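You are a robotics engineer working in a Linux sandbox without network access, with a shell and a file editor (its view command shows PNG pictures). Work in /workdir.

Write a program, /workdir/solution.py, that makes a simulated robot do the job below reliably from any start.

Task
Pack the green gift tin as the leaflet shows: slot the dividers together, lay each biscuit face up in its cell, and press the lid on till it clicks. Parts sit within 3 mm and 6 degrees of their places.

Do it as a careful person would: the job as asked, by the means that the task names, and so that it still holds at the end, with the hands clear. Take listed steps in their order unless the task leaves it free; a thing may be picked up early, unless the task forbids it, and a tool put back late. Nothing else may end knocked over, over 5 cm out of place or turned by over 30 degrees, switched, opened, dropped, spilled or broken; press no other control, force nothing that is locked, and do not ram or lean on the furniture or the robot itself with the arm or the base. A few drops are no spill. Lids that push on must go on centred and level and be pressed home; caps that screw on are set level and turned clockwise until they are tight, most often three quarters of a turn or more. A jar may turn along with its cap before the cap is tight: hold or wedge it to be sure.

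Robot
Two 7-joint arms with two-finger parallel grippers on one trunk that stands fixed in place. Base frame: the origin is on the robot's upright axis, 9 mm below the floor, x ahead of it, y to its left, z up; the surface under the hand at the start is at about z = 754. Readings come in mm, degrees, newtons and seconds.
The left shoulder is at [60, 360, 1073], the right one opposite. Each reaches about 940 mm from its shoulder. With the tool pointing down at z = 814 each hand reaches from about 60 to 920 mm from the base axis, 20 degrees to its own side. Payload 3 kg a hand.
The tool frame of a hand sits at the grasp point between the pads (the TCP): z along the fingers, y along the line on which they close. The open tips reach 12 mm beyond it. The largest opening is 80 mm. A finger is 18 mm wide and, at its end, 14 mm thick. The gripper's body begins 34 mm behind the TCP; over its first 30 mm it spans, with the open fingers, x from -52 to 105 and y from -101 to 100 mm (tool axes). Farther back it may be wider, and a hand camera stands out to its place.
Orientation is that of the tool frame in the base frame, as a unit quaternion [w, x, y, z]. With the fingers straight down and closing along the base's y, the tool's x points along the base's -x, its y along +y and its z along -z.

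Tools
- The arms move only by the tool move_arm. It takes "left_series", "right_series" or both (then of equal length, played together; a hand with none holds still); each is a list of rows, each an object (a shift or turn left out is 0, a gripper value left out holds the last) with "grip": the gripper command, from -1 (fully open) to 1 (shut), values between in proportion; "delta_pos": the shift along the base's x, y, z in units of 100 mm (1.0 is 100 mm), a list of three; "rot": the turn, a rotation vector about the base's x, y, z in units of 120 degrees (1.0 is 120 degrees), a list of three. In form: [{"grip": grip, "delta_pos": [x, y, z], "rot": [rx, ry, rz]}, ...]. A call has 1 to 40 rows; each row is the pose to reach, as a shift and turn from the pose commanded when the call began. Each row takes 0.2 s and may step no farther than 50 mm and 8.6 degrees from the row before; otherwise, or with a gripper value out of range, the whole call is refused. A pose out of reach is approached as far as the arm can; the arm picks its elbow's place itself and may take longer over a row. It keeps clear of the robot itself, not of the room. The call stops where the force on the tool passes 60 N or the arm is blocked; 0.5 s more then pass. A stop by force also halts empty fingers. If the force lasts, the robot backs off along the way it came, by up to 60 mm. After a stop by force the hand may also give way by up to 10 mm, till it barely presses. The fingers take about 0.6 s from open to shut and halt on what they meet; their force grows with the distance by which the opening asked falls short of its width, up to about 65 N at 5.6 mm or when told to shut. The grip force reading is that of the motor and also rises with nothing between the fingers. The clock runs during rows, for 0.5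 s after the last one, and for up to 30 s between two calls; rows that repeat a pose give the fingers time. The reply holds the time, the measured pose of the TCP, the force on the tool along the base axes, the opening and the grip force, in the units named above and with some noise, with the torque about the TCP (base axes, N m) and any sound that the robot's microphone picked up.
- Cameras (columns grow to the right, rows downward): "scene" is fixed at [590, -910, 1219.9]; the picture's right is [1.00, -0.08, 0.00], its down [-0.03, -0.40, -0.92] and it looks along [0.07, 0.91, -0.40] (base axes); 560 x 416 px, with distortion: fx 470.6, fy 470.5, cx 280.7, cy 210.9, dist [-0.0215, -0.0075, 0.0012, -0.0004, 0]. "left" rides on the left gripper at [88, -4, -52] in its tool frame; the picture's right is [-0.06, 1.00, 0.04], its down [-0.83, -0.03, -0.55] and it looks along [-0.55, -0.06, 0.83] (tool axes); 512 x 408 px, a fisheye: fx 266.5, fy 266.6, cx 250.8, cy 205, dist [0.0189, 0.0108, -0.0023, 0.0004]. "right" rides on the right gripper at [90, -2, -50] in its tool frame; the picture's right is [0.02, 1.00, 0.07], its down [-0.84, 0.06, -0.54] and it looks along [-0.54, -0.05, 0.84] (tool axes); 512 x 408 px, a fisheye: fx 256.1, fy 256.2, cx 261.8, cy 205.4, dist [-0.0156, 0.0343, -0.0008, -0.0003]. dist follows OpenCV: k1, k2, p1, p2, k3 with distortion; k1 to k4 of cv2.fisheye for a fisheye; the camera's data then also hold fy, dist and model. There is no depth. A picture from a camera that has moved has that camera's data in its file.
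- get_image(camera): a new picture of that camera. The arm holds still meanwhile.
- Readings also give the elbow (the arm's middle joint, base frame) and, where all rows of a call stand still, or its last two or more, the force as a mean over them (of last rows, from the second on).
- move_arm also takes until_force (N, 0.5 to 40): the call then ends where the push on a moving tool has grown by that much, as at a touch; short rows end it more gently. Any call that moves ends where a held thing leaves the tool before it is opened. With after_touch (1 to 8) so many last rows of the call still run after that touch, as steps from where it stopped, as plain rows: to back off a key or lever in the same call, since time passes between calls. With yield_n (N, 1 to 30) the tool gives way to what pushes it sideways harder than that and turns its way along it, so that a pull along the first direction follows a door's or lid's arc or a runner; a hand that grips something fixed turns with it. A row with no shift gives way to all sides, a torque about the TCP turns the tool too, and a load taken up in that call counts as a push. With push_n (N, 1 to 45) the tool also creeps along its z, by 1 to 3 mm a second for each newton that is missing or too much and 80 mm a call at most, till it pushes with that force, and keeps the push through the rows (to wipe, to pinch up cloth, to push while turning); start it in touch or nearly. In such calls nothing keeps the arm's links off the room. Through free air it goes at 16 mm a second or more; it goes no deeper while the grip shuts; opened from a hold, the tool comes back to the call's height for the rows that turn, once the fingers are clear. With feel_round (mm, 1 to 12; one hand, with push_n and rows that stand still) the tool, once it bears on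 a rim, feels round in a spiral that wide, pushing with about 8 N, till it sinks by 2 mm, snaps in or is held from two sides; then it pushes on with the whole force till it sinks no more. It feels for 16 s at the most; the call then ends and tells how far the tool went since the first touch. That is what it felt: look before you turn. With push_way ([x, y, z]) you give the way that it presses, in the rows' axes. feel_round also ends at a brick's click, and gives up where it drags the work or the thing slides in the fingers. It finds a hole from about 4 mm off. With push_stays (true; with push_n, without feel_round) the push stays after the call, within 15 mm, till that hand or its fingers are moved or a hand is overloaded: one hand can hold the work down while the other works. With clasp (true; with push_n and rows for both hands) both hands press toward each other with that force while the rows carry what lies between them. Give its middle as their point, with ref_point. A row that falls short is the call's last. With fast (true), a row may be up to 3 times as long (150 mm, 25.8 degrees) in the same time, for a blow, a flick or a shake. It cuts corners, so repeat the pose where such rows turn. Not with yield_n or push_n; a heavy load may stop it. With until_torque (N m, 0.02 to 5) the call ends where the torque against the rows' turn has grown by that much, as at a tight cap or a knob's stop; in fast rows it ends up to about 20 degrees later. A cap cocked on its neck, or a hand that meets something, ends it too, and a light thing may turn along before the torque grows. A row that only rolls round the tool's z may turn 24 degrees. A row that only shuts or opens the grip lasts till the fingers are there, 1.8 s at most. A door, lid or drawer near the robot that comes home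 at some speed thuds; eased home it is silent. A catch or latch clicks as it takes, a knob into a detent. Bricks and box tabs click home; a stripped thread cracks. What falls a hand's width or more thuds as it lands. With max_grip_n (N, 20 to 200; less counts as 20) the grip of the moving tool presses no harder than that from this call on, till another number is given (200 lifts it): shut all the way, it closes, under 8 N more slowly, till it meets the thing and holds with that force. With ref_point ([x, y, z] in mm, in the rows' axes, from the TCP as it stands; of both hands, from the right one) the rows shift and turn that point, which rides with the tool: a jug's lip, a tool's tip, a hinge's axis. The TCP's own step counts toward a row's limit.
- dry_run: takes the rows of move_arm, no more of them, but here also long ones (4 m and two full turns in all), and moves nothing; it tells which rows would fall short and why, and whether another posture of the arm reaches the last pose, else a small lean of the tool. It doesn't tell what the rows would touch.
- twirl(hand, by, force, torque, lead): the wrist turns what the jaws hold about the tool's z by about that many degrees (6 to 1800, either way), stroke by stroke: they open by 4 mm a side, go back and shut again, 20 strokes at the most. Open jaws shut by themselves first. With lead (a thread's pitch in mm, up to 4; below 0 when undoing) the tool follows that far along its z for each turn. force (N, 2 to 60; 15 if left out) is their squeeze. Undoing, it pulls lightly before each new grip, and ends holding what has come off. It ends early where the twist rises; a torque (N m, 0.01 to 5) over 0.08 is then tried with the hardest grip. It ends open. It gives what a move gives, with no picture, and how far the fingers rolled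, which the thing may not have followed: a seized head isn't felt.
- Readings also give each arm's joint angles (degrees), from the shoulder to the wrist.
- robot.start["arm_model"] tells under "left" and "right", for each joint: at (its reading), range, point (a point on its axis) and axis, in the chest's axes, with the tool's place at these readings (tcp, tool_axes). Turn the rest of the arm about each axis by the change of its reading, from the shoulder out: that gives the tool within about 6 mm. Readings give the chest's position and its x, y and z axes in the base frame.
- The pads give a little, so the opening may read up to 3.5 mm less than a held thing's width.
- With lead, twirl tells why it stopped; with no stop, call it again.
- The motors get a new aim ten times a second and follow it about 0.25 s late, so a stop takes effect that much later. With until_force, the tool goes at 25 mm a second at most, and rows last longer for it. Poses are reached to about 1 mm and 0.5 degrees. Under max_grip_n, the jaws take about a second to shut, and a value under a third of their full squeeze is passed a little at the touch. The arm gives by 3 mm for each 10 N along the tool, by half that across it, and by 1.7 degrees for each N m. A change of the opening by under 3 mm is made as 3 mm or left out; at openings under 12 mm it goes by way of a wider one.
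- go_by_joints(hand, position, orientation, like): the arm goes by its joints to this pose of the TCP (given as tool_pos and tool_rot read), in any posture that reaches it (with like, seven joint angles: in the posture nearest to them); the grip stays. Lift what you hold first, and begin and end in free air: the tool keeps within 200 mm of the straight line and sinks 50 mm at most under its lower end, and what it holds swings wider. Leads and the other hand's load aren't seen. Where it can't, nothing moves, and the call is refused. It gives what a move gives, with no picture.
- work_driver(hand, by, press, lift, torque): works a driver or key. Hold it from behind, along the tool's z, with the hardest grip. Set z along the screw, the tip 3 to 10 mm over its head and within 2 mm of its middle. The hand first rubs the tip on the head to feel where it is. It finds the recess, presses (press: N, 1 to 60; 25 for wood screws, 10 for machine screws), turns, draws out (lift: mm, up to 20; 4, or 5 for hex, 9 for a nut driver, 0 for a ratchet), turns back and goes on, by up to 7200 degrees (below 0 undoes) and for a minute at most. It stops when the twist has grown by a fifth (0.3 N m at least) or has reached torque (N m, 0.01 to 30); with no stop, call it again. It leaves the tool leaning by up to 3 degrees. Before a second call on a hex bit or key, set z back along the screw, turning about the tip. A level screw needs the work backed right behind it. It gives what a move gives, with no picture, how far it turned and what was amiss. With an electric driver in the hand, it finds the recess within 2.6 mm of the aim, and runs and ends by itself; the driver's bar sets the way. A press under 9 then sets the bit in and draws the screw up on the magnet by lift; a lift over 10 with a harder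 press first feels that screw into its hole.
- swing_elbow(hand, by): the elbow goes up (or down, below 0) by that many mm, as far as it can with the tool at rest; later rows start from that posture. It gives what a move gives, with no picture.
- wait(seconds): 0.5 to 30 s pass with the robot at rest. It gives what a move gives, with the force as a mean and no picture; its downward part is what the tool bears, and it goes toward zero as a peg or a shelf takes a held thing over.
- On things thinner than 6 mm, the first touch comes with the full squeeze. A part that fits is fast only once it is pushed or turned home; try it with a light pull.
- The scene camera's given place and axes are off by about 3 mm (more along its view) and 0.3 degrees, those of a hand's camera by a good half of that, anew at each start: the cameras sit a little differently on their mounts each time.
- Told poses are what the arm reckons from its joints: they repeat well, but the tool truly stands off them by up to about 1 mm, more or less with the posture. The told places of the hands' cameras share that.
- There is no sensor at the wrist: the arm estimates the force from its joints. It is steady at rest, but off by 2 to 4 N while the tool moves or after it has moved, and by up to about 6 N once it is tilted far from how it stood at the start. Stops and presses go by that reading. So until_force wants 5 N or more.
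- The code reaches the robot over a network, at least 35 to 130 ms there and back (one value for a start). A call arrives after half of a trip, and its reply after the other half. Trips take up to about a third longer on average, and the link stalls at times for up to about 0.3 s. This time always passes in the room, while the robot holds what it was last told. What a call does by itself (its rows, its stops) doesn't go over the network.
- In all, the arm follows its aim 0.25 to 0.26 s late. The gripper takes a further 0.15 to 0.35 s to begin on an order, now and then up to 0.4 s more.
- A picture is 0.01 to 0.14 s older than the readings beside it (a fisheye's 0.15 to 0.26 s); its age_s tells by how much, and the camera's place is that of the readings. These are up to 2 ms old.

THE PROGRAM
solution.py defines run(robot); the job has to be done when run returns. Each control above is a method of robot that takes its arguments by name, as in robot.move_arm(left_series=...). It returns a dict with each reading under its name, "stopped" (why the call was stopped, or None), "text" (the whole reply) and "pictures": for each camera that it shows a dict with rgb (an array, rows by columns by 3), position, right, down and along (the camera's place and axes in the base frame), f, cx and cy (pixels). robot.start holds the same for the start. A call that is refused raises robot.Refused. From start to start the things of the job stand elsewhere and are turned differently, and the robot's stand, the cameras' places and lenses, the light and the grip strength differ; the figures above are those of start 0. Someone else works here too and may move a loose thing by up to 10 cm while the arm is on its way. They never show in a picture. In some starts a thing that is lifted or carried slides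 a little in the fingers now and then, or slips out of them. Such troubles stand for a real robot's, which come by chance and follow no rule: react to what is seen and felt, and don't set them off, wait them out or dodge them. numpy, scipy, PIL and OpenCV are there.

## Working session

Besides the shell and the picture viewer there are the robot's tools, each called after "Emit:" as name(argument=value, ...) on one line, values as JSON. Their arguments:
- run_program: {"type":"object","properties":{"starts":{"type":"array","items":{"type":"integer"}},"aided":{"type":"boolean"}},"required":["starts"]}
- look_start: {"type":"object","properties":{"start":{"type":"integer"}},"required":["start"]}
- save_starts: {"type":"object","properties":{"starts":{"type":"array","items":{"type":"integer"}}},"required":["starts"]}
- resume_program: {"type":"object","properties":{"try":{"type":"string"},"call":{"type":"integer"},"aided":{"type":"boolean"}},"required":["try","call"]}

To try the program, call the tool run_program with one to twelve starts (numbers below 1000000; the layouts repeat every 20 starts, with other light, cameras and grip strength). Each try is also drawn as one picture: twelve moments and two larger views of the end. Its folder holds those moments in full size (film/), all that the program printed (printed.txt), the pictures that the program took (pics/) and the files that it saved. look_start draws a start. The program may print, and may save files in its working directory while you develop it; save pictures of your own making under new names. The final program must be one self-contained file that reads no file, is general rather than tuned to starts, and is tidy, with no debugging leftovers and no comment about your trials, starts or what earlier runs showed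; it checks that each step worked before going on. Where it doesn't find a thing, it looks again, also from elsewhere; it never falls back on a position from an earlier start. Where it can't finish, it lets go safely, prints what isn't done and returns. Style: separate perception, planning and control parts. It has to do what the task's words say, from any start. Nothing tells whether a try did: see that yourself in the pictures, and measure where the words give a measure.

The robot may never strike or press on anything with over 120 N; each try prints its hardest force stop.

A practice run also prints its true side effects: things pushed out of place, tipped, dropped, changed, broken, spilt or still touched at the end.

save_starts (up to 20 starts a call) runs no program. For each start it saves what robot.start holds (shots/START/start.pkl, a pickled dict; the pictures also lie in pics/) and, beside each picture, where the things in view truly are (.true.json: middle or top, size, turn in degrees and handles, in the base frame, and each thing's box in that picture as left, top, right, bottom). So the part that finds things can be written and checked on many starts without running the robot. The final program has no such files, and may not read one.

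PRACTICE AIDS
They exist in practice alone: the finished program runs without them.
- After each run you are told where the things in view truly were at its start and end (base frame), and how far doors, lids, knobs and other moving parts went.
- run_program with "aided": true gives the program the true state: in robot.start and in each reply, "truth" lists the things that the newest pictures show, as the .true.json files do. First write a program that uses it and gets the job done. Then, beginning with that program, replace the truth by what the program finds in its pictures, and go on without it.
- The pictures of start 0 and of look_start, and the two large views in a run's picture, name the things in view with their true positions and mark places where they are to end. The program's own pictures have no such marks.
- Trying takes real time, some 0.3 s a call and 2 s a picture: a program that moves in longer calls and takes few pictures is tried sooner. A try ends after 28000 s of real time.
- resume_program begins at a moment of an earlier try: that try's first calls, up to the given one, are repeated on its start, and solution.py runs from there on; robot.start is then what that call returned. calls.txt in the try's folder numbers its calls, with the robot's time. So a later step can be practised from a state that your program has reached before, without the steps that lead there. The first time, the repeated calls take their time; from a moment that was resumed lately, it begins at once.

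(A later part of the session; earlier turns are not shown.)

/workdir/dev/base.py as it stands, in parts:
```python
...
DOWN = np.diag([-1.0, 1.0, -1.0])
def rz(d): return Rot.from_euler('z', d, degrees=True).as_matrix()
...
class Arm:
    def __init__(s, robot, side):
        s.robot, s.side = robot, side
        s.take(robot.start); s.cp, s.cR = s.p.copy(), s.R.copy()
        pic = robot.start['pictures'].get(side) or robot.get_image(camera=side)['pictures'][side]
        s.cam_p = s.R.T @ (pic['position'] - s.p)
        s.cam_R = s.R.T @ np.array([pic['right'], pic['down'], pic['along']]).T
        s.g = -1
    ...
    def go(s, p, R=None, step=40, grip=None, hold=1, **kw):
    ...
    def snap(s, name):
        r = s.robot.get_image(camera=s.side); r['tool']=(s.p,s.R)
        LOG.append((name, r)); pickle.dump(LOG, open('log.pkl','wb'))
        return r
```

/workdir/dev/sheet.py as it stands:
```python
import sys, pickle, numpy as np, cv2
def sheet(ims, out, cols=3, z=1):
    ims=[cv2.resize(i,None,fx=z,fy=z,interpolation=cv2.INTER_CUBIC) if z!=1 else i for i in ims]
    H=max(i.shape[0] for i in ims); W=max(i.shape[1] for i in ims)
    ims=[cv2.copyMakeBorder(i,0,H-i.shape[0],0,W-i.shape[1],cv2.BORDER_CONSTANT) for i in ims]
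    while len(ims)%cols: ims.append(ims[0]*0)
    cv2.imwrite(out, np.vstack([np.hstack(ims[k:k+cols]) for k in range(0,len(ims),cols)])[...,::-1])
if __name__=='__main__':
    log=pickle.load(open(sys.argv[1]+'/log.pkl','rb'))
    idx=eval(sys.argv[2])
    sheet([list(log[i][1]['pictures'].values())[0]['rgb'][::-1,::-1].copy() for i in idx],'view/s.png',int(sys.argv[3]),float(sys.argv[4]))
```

Emit:
run_program(starts=[7], aided=true)

```text
start 7: the program ran to its end; ended at 53 s after 44 calls; force stops 0; side effects: none; picture: runs/005_start7/film.png
truly, at the start (base frame, mm): green gift tin middle [558.0, 169.0, 769.0], turned 0.0 degrees; card divider middle [404.0, 444.0, 770.0], turned 106.0 degrees; card divider middle [435.0, 452.0, 770.0], turned 105.0 degrees; card divider middle [466.0, 460.0, 770.0], turned 105.0 degrees; card divider middle [496.0, 469.0, 770.0], turned 105.0 degrees; chocolate sandwich biscuit middle [502.0, -92.0, 762.0], turned -115.0 degrees; chocolate sandwich biscuit middle [502.0, -153.0, 762.0], turned -42.0 degrees; chocolate sandwich biscuit middle [631.0, -225.0, 762.0], turned 10.0 degrees; chocolate sandwich biscuit middle [599.0, -147.0, 762.0], turned 11.0 degrees; apricot sandwich biscuit middle [530.0, -269.0, 761.0], turned -71.0 degrees; apricot sandwich biscuit middle [599.0, -42.0, 761.0], turned 1.0 degrees; apricot sandwich biscuit middle [690.0, -147.0, 761.0], turned 18.0 degrees; apricot sandwich biscuit middle [709.0, -56.0, 761.0], turned -46.0 degrees; raspberry sandwich biscuit middle [701.0, -215.0, 761.0], turned 149.0 degrees; gift tin lid middle [622.0, 486.0, 781.0], turned 106.0 degrees; small baking tray middle [617.0, -145.0, 756.0], turned -82.0 degrees
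truly, at the end (base frame, mm): green gift tin middle [558.0, 169.0, 769.0], turned 0.0 degrees; card divider middle [404.0, 444.0, 770.0], turned 106.0 degrees; card divider middle [435.0, 452.0, 770.0], turned 105.0 degrees; card divider middle [466.0, 460.0, 770.0], turned 105.0 degrees; card divider middle [496.0, 469.0, 770.0], turned 105.0 degrees; chocolate sandwich biscuit middle [502.0, -92.0, 762.0], turned -115.0 degrees; chocolate sandwich biscuit middle [502.0, -153.0, 762.0], turned -42.0 degrees; chocolate sandwich biscuit middle [631.0, -225.0, 762.0], turned 10.0 degrees; chocolate sandwich biscuit middle [599.0, -147.0, 762.0], turned 11.0 degrees; apricot sandwich biscuit middle [530.0, -269.0, 761.0], turned -71.0 degrees; apricot sandwich biscuit middle [599.0, -42.0, 761.0], turned 1.0 degrees; apricot sandwich biscuit middle [690.0, -147.0, 761.0], turned 18.0 degrees; apricot sandwich biscuit middle [709.0, -56.0, 761.0], turned -46.0 degrees; raspberry sandwich biscuit middle [701.0, -215.0, 761.0], turned 149.0 degrees; gift tin lid middle [622.0, 486.0, 781.0], turned 106.0 degrees; small baking tray middle [617.0, -145.0, 756.0], turned -82.0 degrees
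{'name': 'gift tin leaflet', 'centre': [901.0, 173.0, 885.0], 'size': [428.0, 196.0, 271.0], 'yaw': -84.0, 'tilt': 0, 'foot_top_z': [750.0, 1021.0]}
time_s: 40.9
left_tool_pos: [618.1, 476.7, 847.7]
left_tool_rot: [0.216, 0.003, 0.976, 0.0]
left_wrist_force: [0.9, 2.4, 2.4]
left_mean force: [0.92, 2.43, 2.32]
left_torque: [-0.14, 0.22, -0.05]
left_grip_width: 80.1
left_grasp_force: 0.1
left_joint angles: [-21.4, 23.1, 14.5, 135.1, 37.9, -2.8, -47.8]
left_elbow: [251.9, 413.1, 1332.1]
right_tool_pos: [697.6, -223.8, 907.6]
right_tool_rot: [0.001, 0.0, 1.0, 0.0]
right_wrist_force: [1.5, 0.4, -0.1]
right_mean force: [1.38, 0.46, 0.09]
right_torque: [-0.26, 0.05, -0.18]
right_grip_width: 0.0
right_grasp_force: 28.3
right_joint angles: [10.7, 28.6, 1.5, 103.5, -1.0, 47.8, 12.7]
right_elbow: [279.8, -315.9, 1311.0]
right joints allow a turn about the tool's z of: [140.0, -250.0]
chest position: [-0.0, 0.0, 1073.0]
chest axes: [[1.0, 0.0, 0.0], [0.0, 1.0, 0.0], [0.0, 0.0, 1.0]]
[ 520.2  -59.4 1000.1] [[ 1.41342403e-03 -9.99999001e-01  1.99777248e-06]
 [-9.99995006e-01 -1.41342403e-03 -2.82684806e-03]
 [ 2.82684806e-03  1.99777248e-06 -9.99996004e-01]] 46.3
```

Emit:
save_starts(starts=[20,21,22,25,38,40,1018,5005,777,123456])

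```text
shots/20: start.pkl, pics/000_scene.true.json, pics/000_right.true.json, pics/000_left.true.json
shots/21: start.pkl, pics/000_scene.true.json, pics/000_right.true.json, pics/000_left.true.json
shots/22: start.pkl, pics/000_scene.true.json, pics/000_right.true.json, pics/000_left.true.json
shots/25: start.pkl, pics/000_scene.true.json, pics/000_right.true.json, pics/000_left.true.json
shots/38: start.pkl, pics/000_scene.true.json, pics/000_right.true.json, pics/000_left.true.json
shots/40: start.pkl, pics/000_scene.true.json, pics/000_right.true.json, pics/000_left.true.json
shots/1018: start.pkl, pics/000_scene.true.json, pics/000_right.true.json, pics/000_left.true.json
shots/5005: start.pkl, pics/000_scene.true.json, pics/000_right.true.json, pics/000_left.true.json
shots/777: start.pkl, pics/000_scene.true.json, pics/000_right.true.json, pics/000_left.true.json
shots/123456: start.pkl, pics/000_scene.true.json, pics/000_right.true.json, pics/000_left.true.json
```

```bash
cd /workdir && python3 dev/sheet.py runs/005_start7 "[1,2,3,4]" 2 1.5; cp view/s.png view/s1.png;  python3 dev/sheet.py runs/005_start7 "[5,6,7,8]" 2 1.5; cp view/s.png view/s2.png; python3 dev/sheet.py runs/005_start7 "range(9,18)" 3 1.1; cat > dev/truth.py <<'E'
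import json
def things(i):
    seen={}
    for cam in ['scene','left','right']:
        for t in json.load(open(f'/workdir/shots/{i}/pics/000_{cam}.true.json'))['things']:
            seen[(t['name'],tuple(t['centre']))]=t
    return list(seen.values())
E
cd dev; python3 -c "
from truth import *
for i in [0,20,40,1,21,2,22,5,25,5005,18,38,1018,17,777,16,123456]:
    T=things(i)
    print(i,[(t['name'][:5],[int(c) for c in t['centre']],int(t['size'][0]),int(t['yaw']),t['tilt']) for t in T if t['name'][:5] in('green','gift ','raspb')], [t['tilt'] for t in sorted(T,key=lambda t:t['centre'][0]) if 'card' in t['name']])
"
```

```text
0 [('green', [783, 23, 774], 194, -88, 0), ('raspb', [816, -182, 766], 46, -39, 0), ('gift ', [844, 407, 783], 201, 151, 5)] [0, 0, 180, 180]
20 [('green', [783, 23, 774], 194, -88, 0), ('raspb', [816, -182, 766], 46, -39, 0), ('gift ', [844, 407, 783], 201, 151, 5)] [0, 0, 180, 180]
40 [('green', [783, 23, 774], 194, -88, 0), ('raspb', [816, -182, 766], 46, -39, 0), ('gift ', [844, 407, 783], 201, 151, 5)] [0, 0, 180, 180]
1 [('green', [636, -17, 759], 183, -159, 0), ('raspb', [615, -240, 751], 44, -102, 0), ('gift ', [705, 242, 770], 190, 93, 0)] [0, 0, 180, 180]
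21 [('green', [636, -17, 759], 183, -159, 0), ('raspb', [615, -240, 751], 44, -102, 0), ('gift ', [705, 242, 770], 190, 93, 0)] [0, 0, 180, 180]
2 [('green', [608, 167, 763], 194, -36, 0), ('raspb', [704, -148, 755], 46, -72, 0), ('gift ', [781, 521, 771], 201, -125, 5)] [0, 0, 180, 180]
22 [('green', [608, 166, 763], 194, -36, 0), ('raspb', [703, -148, 755], 46, -72, 0), ('gift ', [781, 520, 771], 201, -125, 5)] [0, 0, 180, 180]
5 [('green', [780, -52, 762], 206, 83, 0), ('raspb', [749, -443, 752], 49, -101, 0), ('gift ', [904, 331, 772], 214, 154, 5)] [0, 0, 180, 180]
25 [('green', [780, -52, 762], 206, 83, 0), ('raspb', [749, -443, 752], 49, -101, 0), ('gift ', [904, 331, 772], 214, 154, 5)] [0, 0, 180, 180]
5005 [('green', [780, -52, 762], 206, 83, 0), ('raspb', [749, -443, 752], 49, -101, 0), ('gift ', [904, 331, 772], 214, 154, 5)] [0, 0, 180, 180]
18 [('green', [747, -183, 775], 206, -89, 0), ('raspb', [584, -532, 766], 49, 48, 0), ('gift ', [861, 212, 786], 213, 48, 7)] [0, 0, 180, 180]
38 [('green', [747, -183, 775], 206, -89, 0), ('raspb', [584, -532, 766], 49, 48, 0), ('gift ', [861, 212, 786], 213, 48, 7)] [0, 0, 180, 180]
1018 [('green', [747, -183, 775], 206, -89, 0), ('raspb', [584, -532, 766], 49, 48, 0), ('gift ', [861, 212, 786], 213, 48, 7)] [0, 0, 180, 180]
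17 [('green', [714, 161, 772], 192, -89, 0), ('raspb', [528, -39, 764], 46, -14, 0), ('gift ', [717, 480, 783], 199, 117, 5)] [0, 0, 180, 180]
777 [('green', [714, 161, 772], 192, -89, 0), ('raspb', [528, -39, 764], 46, -14, 0), ('gift ', [717, 480, 783], 199, 117, 5)] [0, 0, 180, 180]
16 [('green', [622, 94, 756], 182, 143, 0), ('raspb', [547, -139, 749], 43, -169, 0), ('gift ', [843, 398, 765], 189, 51, 4)] [0, 0, 180, 180]
123456 [('green', [622, 94, 756], 182, 143, 0), ('raspb', [547, -139, 749], 43, -169, 0), ('gift ', [843, 398, 765], 189, 51, 4)] [0, 0, 180, 180]
```

View /workdir/view/s1.png

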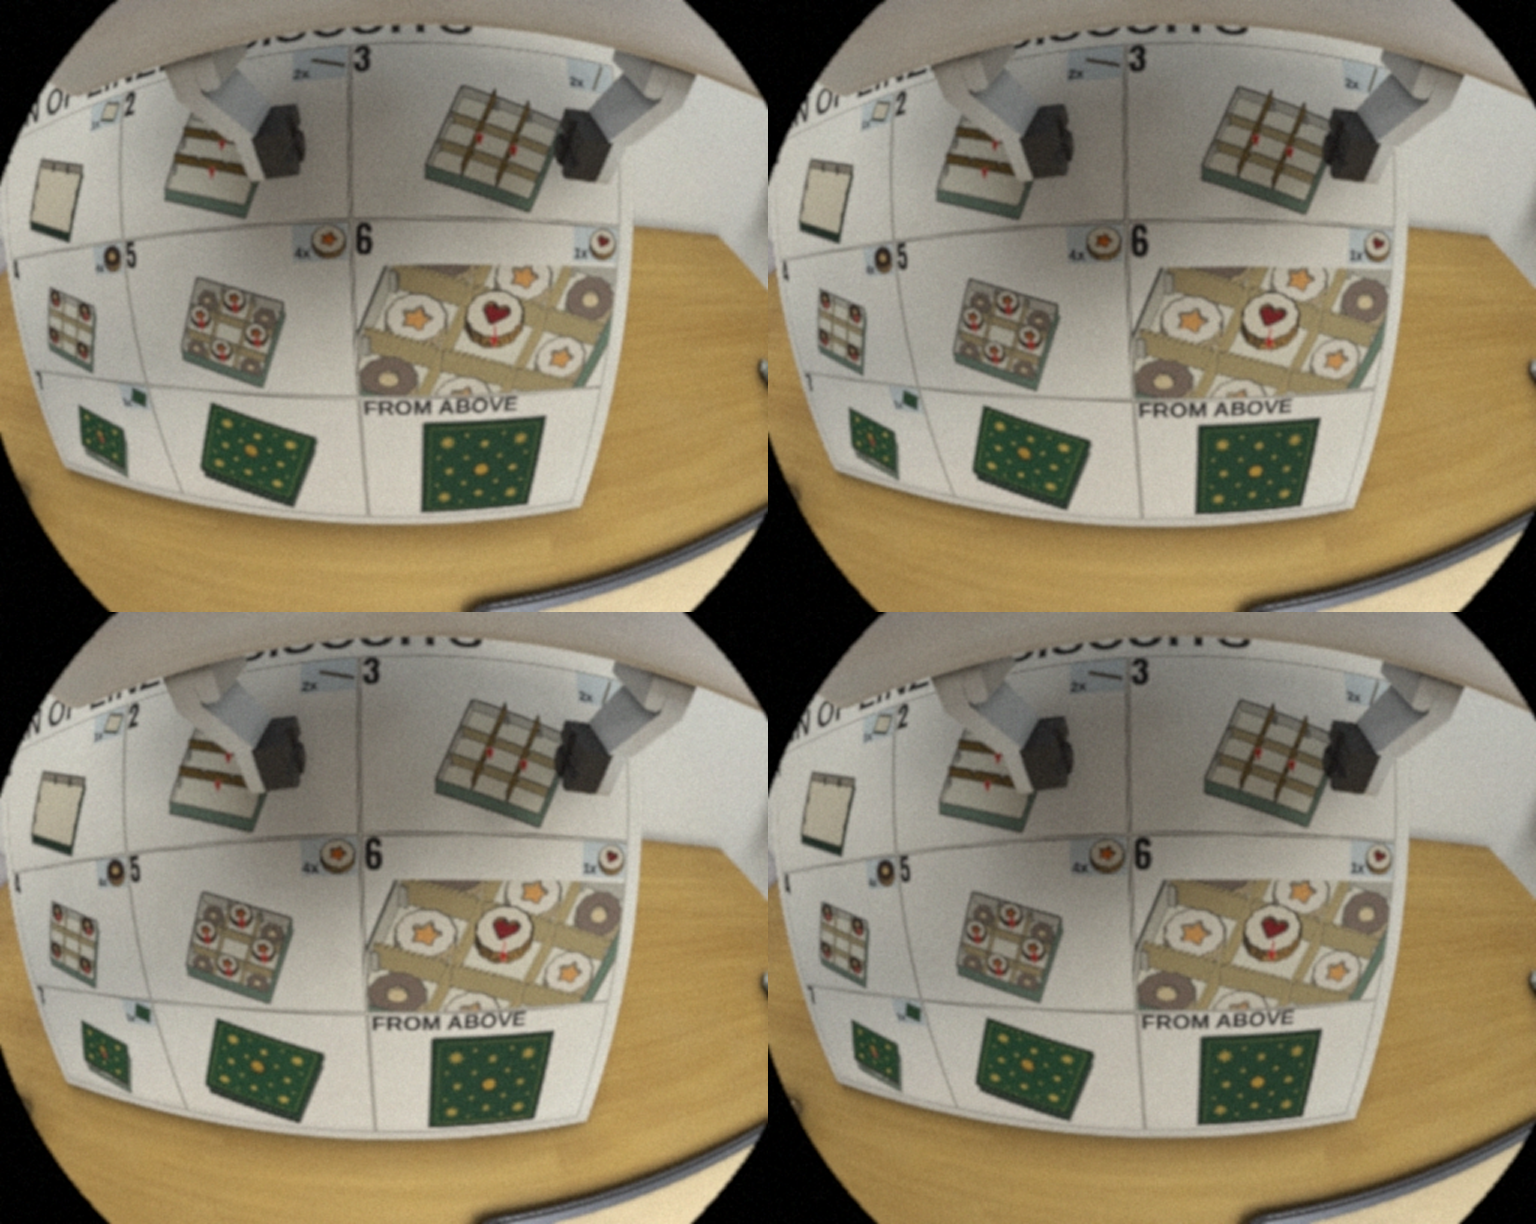

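View /workdir/view/s2.png

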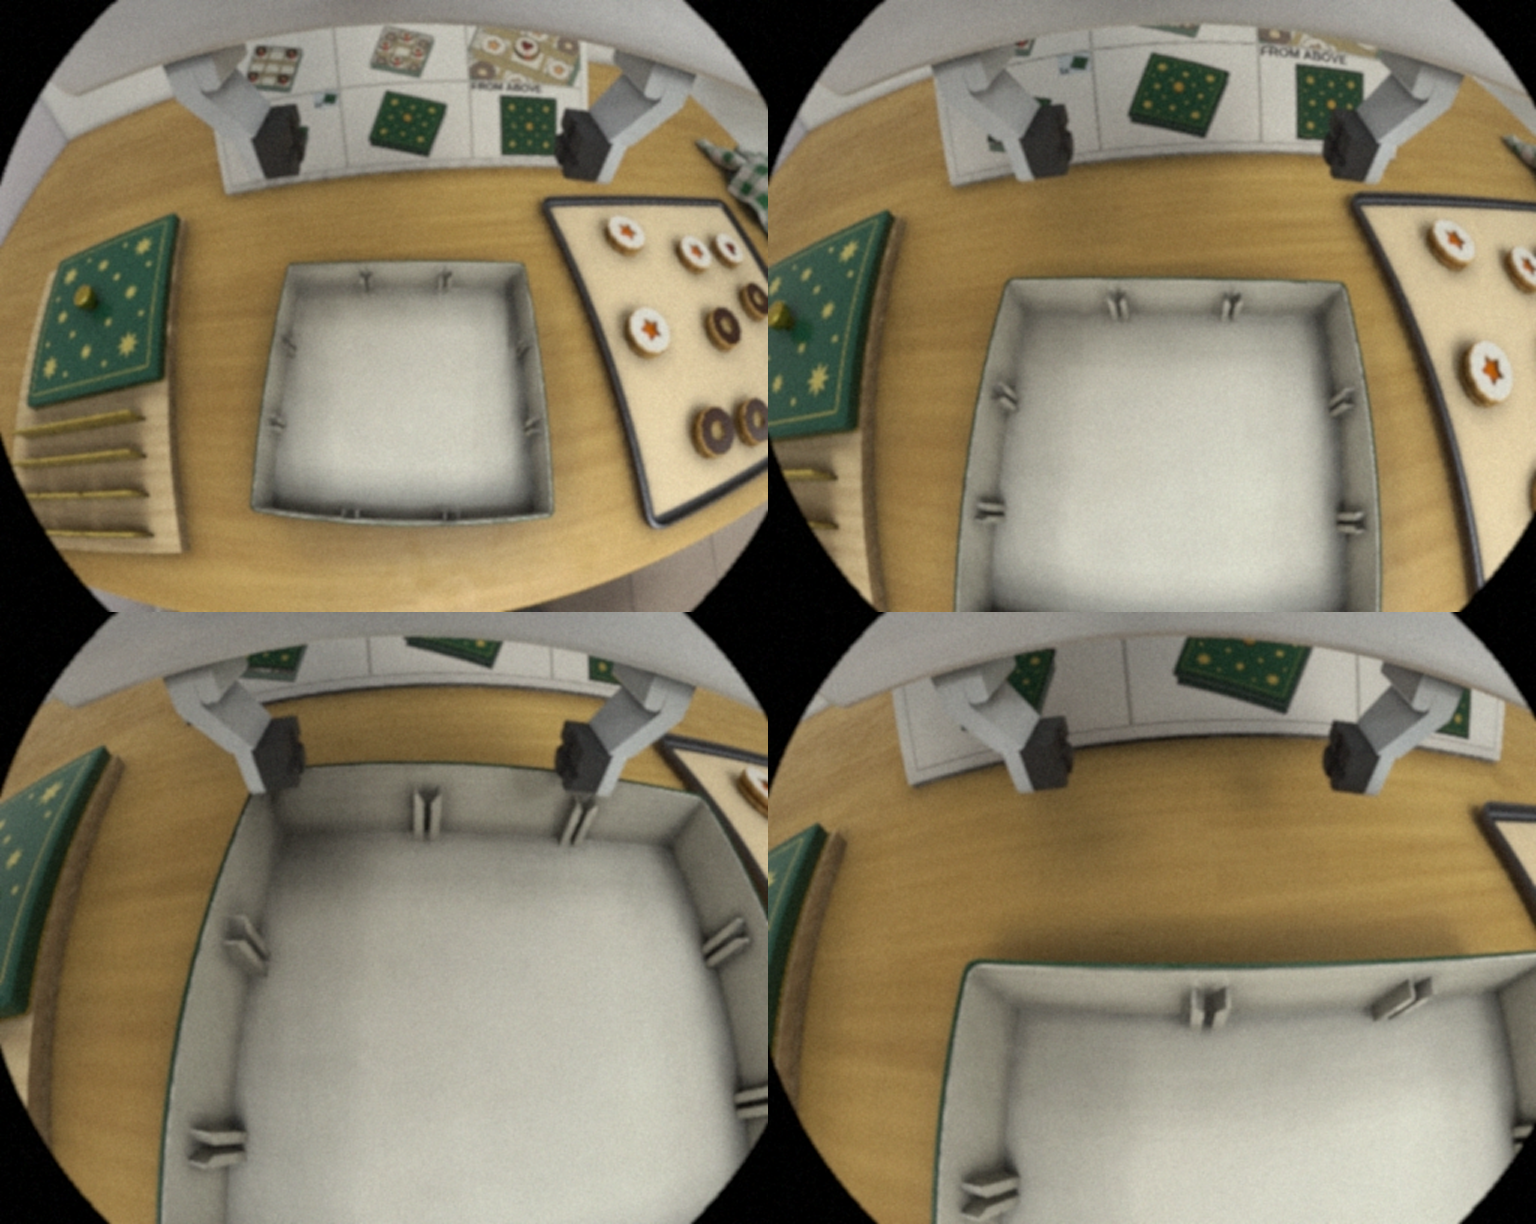

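View /workdir/view/s.png

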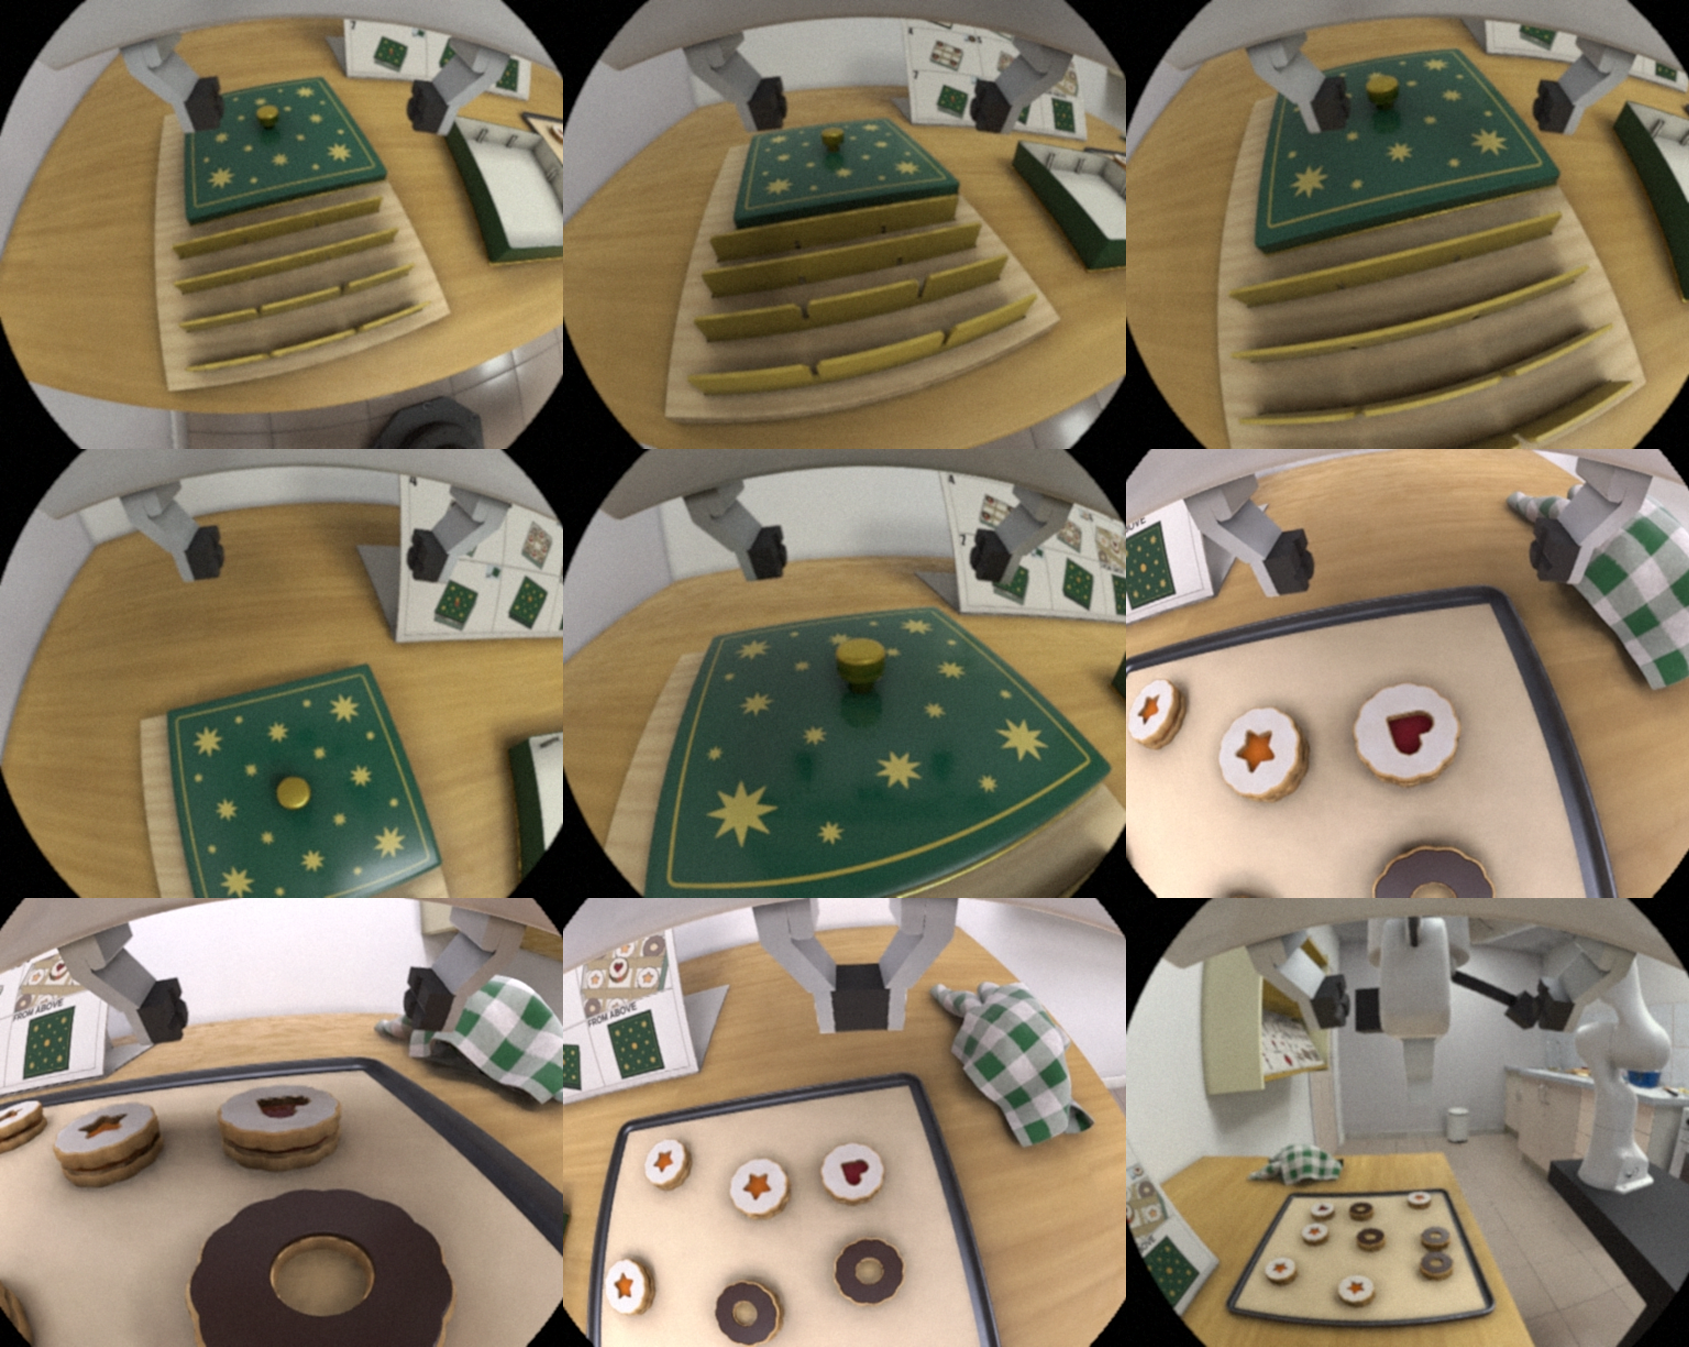

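```bash
cd /workdir && cat > dev/cam.py <<'E'
import numpy as np, cv2, pickle
class View:
    def __init__(s, pic):
        s.rgb=pic['rgb']; s.p=np.array(pic['position'],float)
        R=np.array([pic['right'],pic['down'],pic['along']],float).T
        u,_,vt=np.linalg.svd(R); s.R=u@vt
        s.f=np.array([pic['f'],pic.get('fy',pic['f'])]); s.c=np.array([pic['cx'],pic['cy']]); s.k=pic['dist']; s.model=pic['model']
    def project(s,P):
        q=(np.asarray(P,float)-s.p)@s.R
        if s.model=='fisheye':
            r=np.hypot(q[...,0],q[...,1])+1e-9; t=np.arctan2(r,q[...,2]); t2=t*t; k=s.k
            d=t*(1+t2*(k[0]+t2*(k[1]+t2*(k[2]+t2*k[3]))))
            return q[...,:2]*(d/r)[...,None]*s.f+s.c
        x=q[...,0]/q[...,2]; y=q[...,1]/q[...,2]; r2=x*x+y*y; k=s.k
        g=1+k[0]*r2+k[1]*r2**2
        return np.stack([x*g+2*k[2]*x*y+k[3]*(r2+2*x*x), y*g+k[2]*(r2+2*y*y)+2*k[3]*x*y],-1)*s.f+s.c
def rect(v,o,a,b,ra,rb,res=0.2,grid=10,gain=1):
    A=np.arange(ra[0],ra[1],res); B=np.arange(rb[0],rb[1],res)
    P=np.array(o,float)+A[None,:,None]*np.array(a,float)+B[:,None,None]*np.array(b,float)
    uv=v.project(P).astype(np.float32)
    im=np.clip(cv2.remap(v.rgb,uv[...,0],uv[...,1],cv2.INTER_CUBIC)*float(gain),0,255).astype(np.uint8)
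    if grid:
        for x in np.arange(np.ceil(ra[0]/grid)*grid,ra[1],grid):
            i=int(round((x-ra[0])/res)); im[::6,min(i,im.shape[1]-1)]=(255,0,0); cv2.putText(im,'%d'%x,(i+1,10),0,.35,(0,0,255))
        for y in np.arange(np.ceil(rb[0]/grid)*grid,rb[1],grid):
            i=int(round((y-rb[0])/res)); im[min(i,im.shape[0]-1),::6]=(255,0,0); cv2.putText(im,'%d'%y,(0,i-1),0,.35,(0,0,255))
    return im
def load(run):
    log=pickle.load(open(f'/workdir/runs/{run}/log.pkl','rb'))
    V=[]
    for n,r in log:
        v=View(list(r['pictures'].values())[0]); v.name=n; v.r=r; V.append(v)
    return V
E
cd dev; cat > m1.py <<'E'
from cam import *; from sheet import sheet
V=load('005_start7')
c=np.array([558,169,750.])
a=rect(V[7],c+[87,0,0],[0,1,0],[0,0,-1],(-45,45),(-45,5),.125,5)
b=rect(V[8],c+[0,0,30],[0,1,0],[1,0,0],(-45,45),(60,110),.125,5)
u=np.array([np.cos(np.radians(105.3)),np.sin(np.radians(105.3)),0])
d=rect(V[10],[435,452,750],u,[0,0,-1],(10,100),(-45,5),.125,5,1.4)
e=rect(V[13],[622,486,764],[0,1,0],[0,0,-1],(-45,45),(-45,5),.125,5,1.4)
f=rect(V[18],[520.2,-59.4+8,1000.1],[1,0,0],[0,0,-1],(-45,45),(-35,15),.125,5)
g=rect(V[17],[520.2,-59.4+30,1000.1],[1,0,0],[0,0,-1],(-45,45),(-35,15),.125,5)
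sheet([a,b,d,e,f,g],'../view/s.png',2)
E
python3 m1.py
```

```text
(no output)
```

View /workdir/view/s.png

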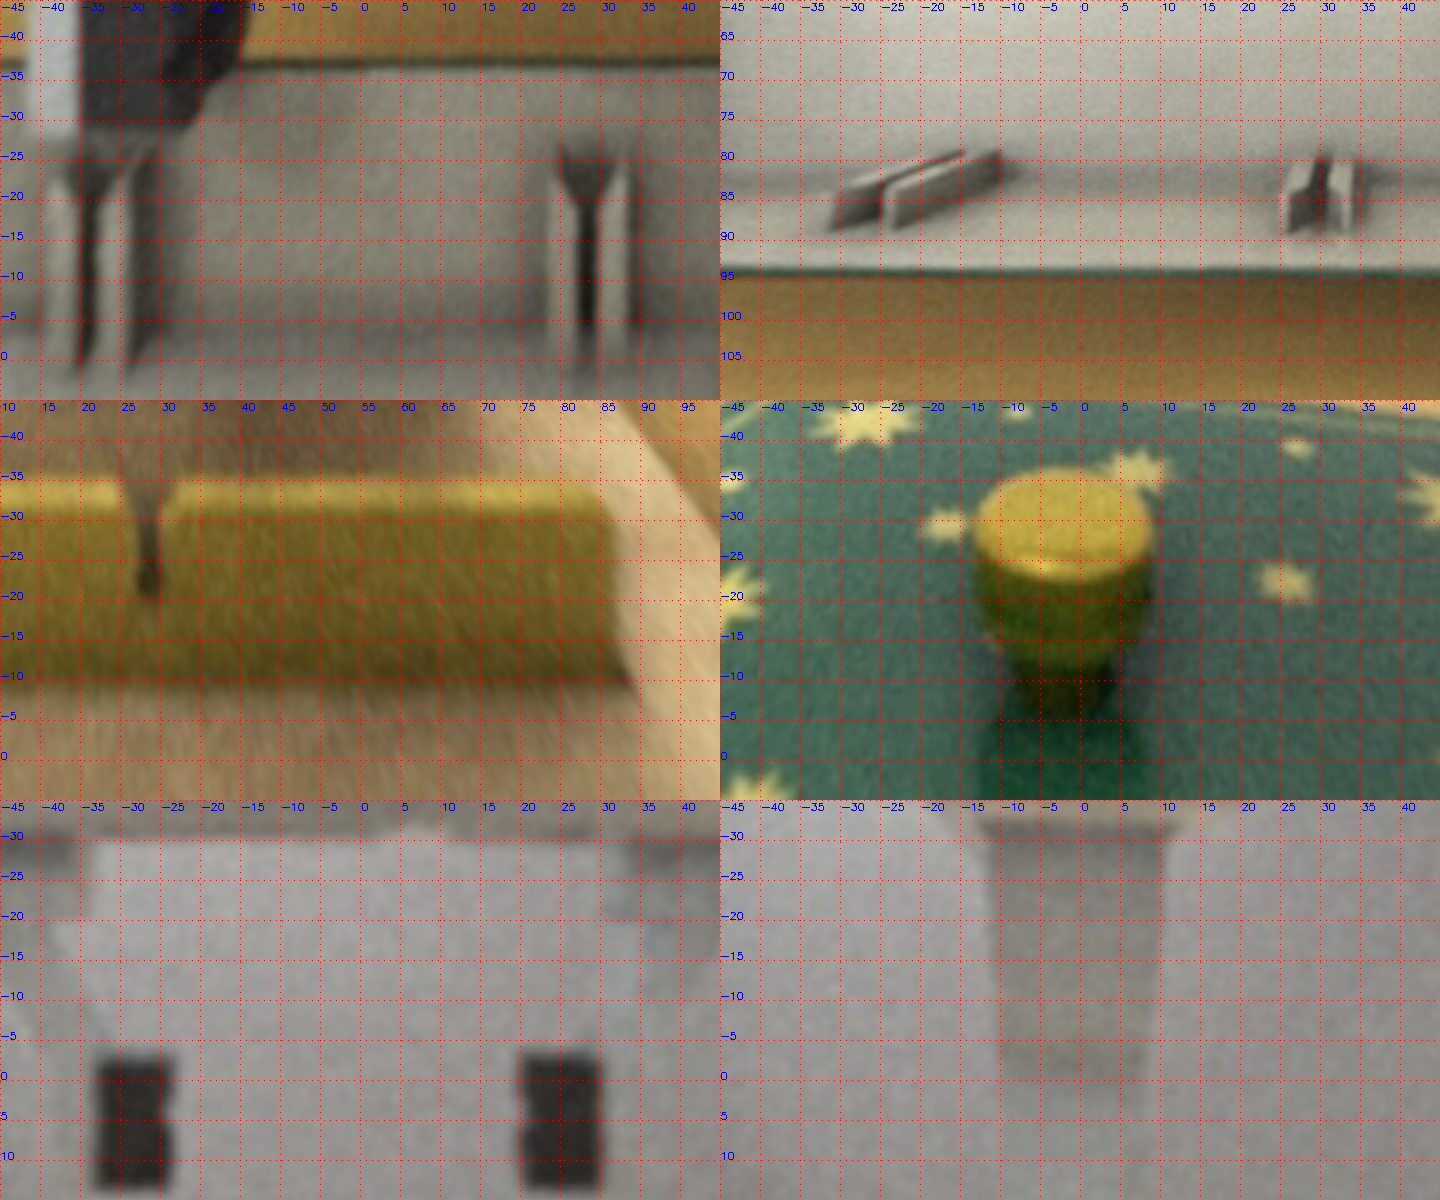

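```bash
cd /workdir && cat > dev/ex2.py <<'E'
def G(w): return 1-w/40
def near(a,period,ref=0): return (a-ref+period/2)%period-period/2+ref
def rep(A,n):
    snd=[l for l in A.r['text'].split('\n') if 'sound' in l or 'hear' in l]
    print(n,A.p,'F',A.F,'w',A.w,A.r[A.side+'_grasp_force'],snd)
def tru(A,n):
    T=[t for t in A.snap(n)['truth'] if n in t['name']]
    return T
def show(T): print([(t['centre'],t['yaw'],t['tilt']) for t in T])
def run(robot):
    T = robot.start['truth']
    get = lambda n: [t for t in T if n in t['name']]
    L, R = Arm(robot,'left'), Arm(robot,'right')
    t=get('green gift')[0]; tin = np.array(t['centre']); s=t['size'][0]/194; z0=t['foot_top_z'][0]; yaw=near(t['yaw'],90)
    R.go([450,-450,1050])
    for i,c in enumerate(get('card div')):
        p=np.array(c['centre']); p[2]=c['foot_top_z'][1]-3
        a=near(c['yaw'],180,-90)
        L.go(p+[0,0,60],rz(a)@DOWN,grip=G(18)); L.go(p+[0,0,20]); L.snap('pre'); L.go(p,step=10); 
        L.go(p,grip=1,hold=5,max_grip_n=30); rep(L,'grip')
        L.go(p+[0,0,30],step=10); L.go(p+[0,0,80])
        b=yaw-90 if i<2 else yaw
        q=tin+rz(b)@[0,32.15*s*(1 if i%2 else -1),0]; q[2]=z0+2+32*s-3
        L.go(q+[0,0,80],rz(b)@DOWN); L.go(q+[0,0,45]); L.go(q+[0,0,45]); L.snap('over')
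        L.go(q+[0,0,-4],step=4,until_force=6); rep(L,'in %s'%q.round(1))
        L.go(L.p,grip=G(14),hold=4); L.go(L.p+[0,0,70]); show(tru(L,'card'))
    L.go([550,350,1000],DOWN)
    B=get('chocolate')
    for c,cell,b,depth in zip(B,[(0,0),(1,1),(-1,0),(-1,-1)],[45,45,0,45],[8,8,6,6]):
        p=np.array(c['centre']); p[2]=c['foot_top_z'][1]+12-depth
        R.go(p+[0,0,70],rz(0)@DOWN,grip=G(56)); R.go(p+[0,0,20]); R.go(p,step=10,until_force=8)
        R.go(p,grip=1,hold=6,max_grip_n=20); rep(R,'grip'); R.go(p+[0,0,70])
        q=tin+rz(yaw)@[cell[0]*64.3*s,cell[1]*64.3*s,0]; q[2]=z0+2+16*s+12-depth
        R.go(q+[0,0,70],rz(yaw+b)@DOWN); R.go(q+[0,0,45]); R.go(q+[0,0,45]); R.snap('over')
        R.go(q,step=4,until_force=6); rep(R,'in %s'%q.round(1)); R.snap('in')
        R.go(R.p+[0,0,2]); R.go(R.p,grip=G(R.w+5),hold=4); rep(R,'open'); R.go(R.p+[0,0,70]); show(tru(R,'choc')); 
    R.go([450,-450,1050],DOWN)
    c=get('lid')[0]; p=np.array(c['handles'][0]); a=near(c['yaw'],90); p[2]+=4
    L.go(p+[0,0,70],rz(a)@DOWN,grip=G(45)); L.go(p,step=15); L.go(p,grip=1,hold=5,max_grip_n=200); rep(L,'grip'); L.go(p+[0,0,70])
    q=tin.copy(); q[2]=z0+40*s+p[2]-c['foot_top_z'][0]
    L.go(q+[0,0,45],rz(yaw)@DOWN); L.go(q+[0,0,8]); L.go(q+[0,0,8]); L.snap('lid')
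    L.go(q+[0,0,-15],step=2,until_force=8); rep(L,'touch %s'%q.round(1))
    for k in range(7):
        L.go(L.p+[0,0,-2],hold=2); rep(L,'press')
    L.go(L.p+[0,0,10],grip=G(45),hold=4); L.go(L.p+[0,0,100]); show(tru(L,'tin'))
E
cat dev/base.py dev/ex2.py > solution.py
```

```text
(no output)
```

Emit:
run_program(starts=[6], aided=true)

```text
start 6: the program ran to its end; ended at 190 s after 142 calls; force stops 0; side effects: none; picture: runs/007_start6/film.png
truly, at the start (base frame, mm): green gift tin middle [662.0, -14.0, 759.0], turned 14.0 degrees; card divider middle [476.0, 244.0, 760.0], turned 93.0 degrees; card divider middle [509.0, 245.0, 760.0], turned 93.0 degrees; card divider middle [542.0, 247.0, 760.0], turned 93.0 degrees; card divider middle [575.0, 248.0, 760.0], turned 93.0 degrees; chocolate sandwich biscuit middle [524.0, -263.0, 751.0], turned 107.0 degrees; chocolate sandwich biscuit middle [556.0, -316.0, 751.0], turned -83.0 degrees; chocolate sandwich biscuit middle [619.0, -431.0, 751.0], turned 141.0 degrees; chocolate sandwich biscuit middle [738.0, -328.0, 751.0], turned 166.0 degrees; apricot sandwich biscuit middle [736.0, -253.0, 751.0], turned 106.0 degrees; apricot sandwich biscuit middle [631.0, -243.0, 751.0], turned -48.0 degrees; apricot sandwich biscuit middle [627.0, -355.0, 751.0], turned 57.0 degrees; apricot sandwich biscuit middle [697.0, -422.0, 751.0], turned 116.0 degrees; raspberry sandwich biscuit middle [546.0, -417.0, 751.0], turned 86.0 degrees; gift tin lid middle [707.0, 254.0, 771.0], turned 93.0 degrees; divider board middle [634.0, 251.0, 746.0], turned -87.0 degrees
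truly, at the end (base frame, mm): green gift tin middle [663.0, -6.0, 759.0], turned 12.0 degrees; apricot sandwich biscuit middle [736.0, -253.0, 751.0], turned 106.0 degrees; apricot sandwich biscuit middle [631.0, -243.0, 751.0], turned -48.0 degrees; apricot sandwich biscuit middle [627.0, -355.0, 751.0], turned 57.0 degrees; apricot sandwich biscuit middle [697.0, -422.0, 751.0], turned 116.0 degrees; raspberry sandwich biscuit middle [546.0, -417.0, 751.0], turned 86.0 degrees; gift tin lid middle [663.0, -14.0, 795.0], turned 103.0 degrees; divider board middle [634.0, 251.0, 746.0], turned -87.0 degrees; gift tin leaflet middle [973.0, -26.0, 874.0], turned -87.0 degrees; small baking tray middle [638.0, -338.0, 746.0], turned -94.0 degrees
 [661.6 -14.2 807.3] F [-0.4 -0.5  2.3] w 49.9 0.0 []
[([662.0, -16.0, 751.0], 166.0, 0), ([556.0, -316.0, 751.0], -83.0, 0), ([619.0, -431.0, 751.0], 141.0, 0), ([738.0, -328.0, 751.0], 166.0, 0)]
grip [ 556.6 -315.7  763.1] F [1.9 0.  0.3] w 44.9 17.9 []
stopped stopped in row 4 (right hand): the force on the tool changed by as much as was asked; the commanded pose now lies on the row's line, as far along as the tool got
in [708.8  63.9 761. ] [709.6  64.9 802.4] F [1.  0.1 3. ] w 44.9 18.2 []
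open [709.1  63.8 803.7] F [1.3 0.1 1.2] w 49.9 0.0 []
[([660.0, -17.0, 751.0], 166.0, 0), ([709.0, 63.0, 751.0], -22.0, 0), ([619.0, -431.0, 751.0], 141.0, 0), ([738.0, -328.0, 751.0], 166.0, 0)]
grip [ 619.1 -430.7  765.6] F [ 0.5 -0.7  1.3] w 44.7 18.5 []
stopped stopped in row 3 (right hand): the force on the tool changed by as much as was asked; the commanded pose now lies on the row's line, as far along as the tool got
in [599.6 -29.6 763. ] [600.4 -29.  804.2] F [ 0.  -0.2  0.7] w 44.4 17.9 []
open [600.1 -29.8 806.4] F [-1.3  0.2  0.2] w 49.5 0.2 []
[([659.0, -9.0, 751.0], 163.0, 0), ([712.0, 68.0, 751.0], -25.0, 0), ([599.0, -22.0, 751.0], 157.0, 0), ([738.0, -328.0, 751.0], 166.0, 0)]
grip [ 738.1 -328.5  764.6] F [-0.2 -0.5  0.8] w 44.4 19.0 []
stopped stopped in row 4 (right hand): the force on the tool changed by as much as was asked; the commanded pose now lies on the row's line, as far along as the tool got
in [615.2 -91.9 763. ] [614.6 -92.3 800.6] F [0.8 0.7 0.5] w 44.4 18.2 []
open [614.5 -92.3 802.4] F [0.8 0.5 0. ] w 49.5 0.1 []
[([659.0, -9.0, 751.0], 163.0, 0), ([712.0, 68.0, 751.0], -25.0, 0), ([599.0, -22.0, 751.0], 157.0, 0), ([613.0, -87.0, 751.0], -135.0, 0)]
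grip [707.3 254.1 785.6] F [-0.9  2.6  0.6] w 22.9 31.8 []
stopped stopped in row 6 (left hand): the force on the tool changed by as much as was asked; the commanded pose now lies on the row's line, as far along as the tool got
touch [662. -14. 812.] [663.2 -14.4 816.9] F [-0.6  2.3  1.4] w 22.9 31.8 []
press [662.9 -14.1 816.6] F [-1.5  2.5  4.4] w 22.9 31.8 []
press [663.2 -14.2 816.6] F [-0.4  1.9  6.9] w 22.9 31.8 []
press [663.2 -14.2 816.5] F [-1.8  2.9 10.6] w 22.9 31.6 []
press [663.3 -14.2 816. ] F [-2.2  3.6 13.6] w 22.9 32.2 []
press [663.5 -14.2 815.9] F [-3.3  4.1 16. ] w 22.9 31.6 []
press [663.3 -14.  810. ] F [-0.6  1.3 10.5] w 22.9 32.3 []
press [663.6 -14.2 809.8] F [-0.9  1.4 14.2] w 22.9 32.4 []
[([663.0, -6.0, 759.0], 12.0, 0), ([663.0, -14.0, 795.0], 103.0, 2)]
```

```bash
cd /workdir && grep -v ^stopped runs/007_start6/printed.txt | head -16; python3 dev/sheet.py runs/007_start6 "[0,1,7,11,13,16,19,23,24]" 3 1
```

```text
grip [475.7 244.6 772.9] F [-2.   1.5  2.4] w 1.8 32.2 []
in [630.8 -21.8 770. ] [631.  -22.1 793.1] F [ 0.2  2.5 -0.3] w 1.8 32.4 []
[([632.0, -23.0, 780.0], 104.0, 0), ([509.0, 245.0, 760.0], 93.0, 0), ([542.0, 247.0, 760.0], 93.0, 180), ([575.0, 248.0, 760.0], 93.0, 180)]
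grip [509.3 245.  773.2] F [-1.6  1.5 -1. ] w 1.8 32.1 []
in [693.2  -6.2 770. ] [693.   -5.6 793.2] F [-2.1  1.   1.3] w 1.8 32.1 []
[([632.0, -22.0, 780.0], 104.0, 0), ([694.0, -6.0, 780.0], 104.0, 0), ([542.0, 247.0, 760.0], 93.0, 180), ([575.0, 248.0, 760.0], 93.0, 180)]
grip [541.9 247.6 773.2] F [-0.7  1.3  1.7] w 1.8 31.3 []
in [669.8 -45.2 770. ] [670.2 -44.7 813.1] F [ 0.7  1.5 -0.4] w 1.5 32.4 []
[([634.0, -21.0, 780.0], 104.0, 0), ([695.0, -5.0, 779.0], 104.0, 4), ([672.0, -44.0, 797.0], -166.0, 178), ([575.0, 248.0, 760.0], 93.0, 180)]
grip [575.  247.9 773.2] F [-1.6  1.5 -0.6] w 1.8 31.9 []
in [654.2  17.2 770. ] [654.   17.2 812.4] F [-1.6  0.7 -0.3] w 1.8 32.2 []
[([635.0, -20.0, 777.0], 104.0, 2), ([695.0, -4.0, 779.0], 104.0, 6), ([673.0, -43.0, 791.0], -166.0, 178), ([655.0, 18.0, 798.0], -166.0, 179)]
grip [ 524.2 -263.   763.2] F [-0.7 -0.8  2.3] w 44.9 17.5 []
in [662. -14. 761.] [661.8 -13.1 804.1] F [-1.7 -1.7  2.7] w 44.9 17.2 []
open [661.6 -14.2 807.3] F [-0.4 -0.5  2.3] w 49.9 0.0 []
[([662.0, -16.0, 751.0], 166.0, 0), ([556.0, -316.0, 751.0], -83.0, 0), ([619.0, -431.0, 751.0], 141.0, 0), ([738.0, -328.0, 751.0], 166.0, 0)]
```

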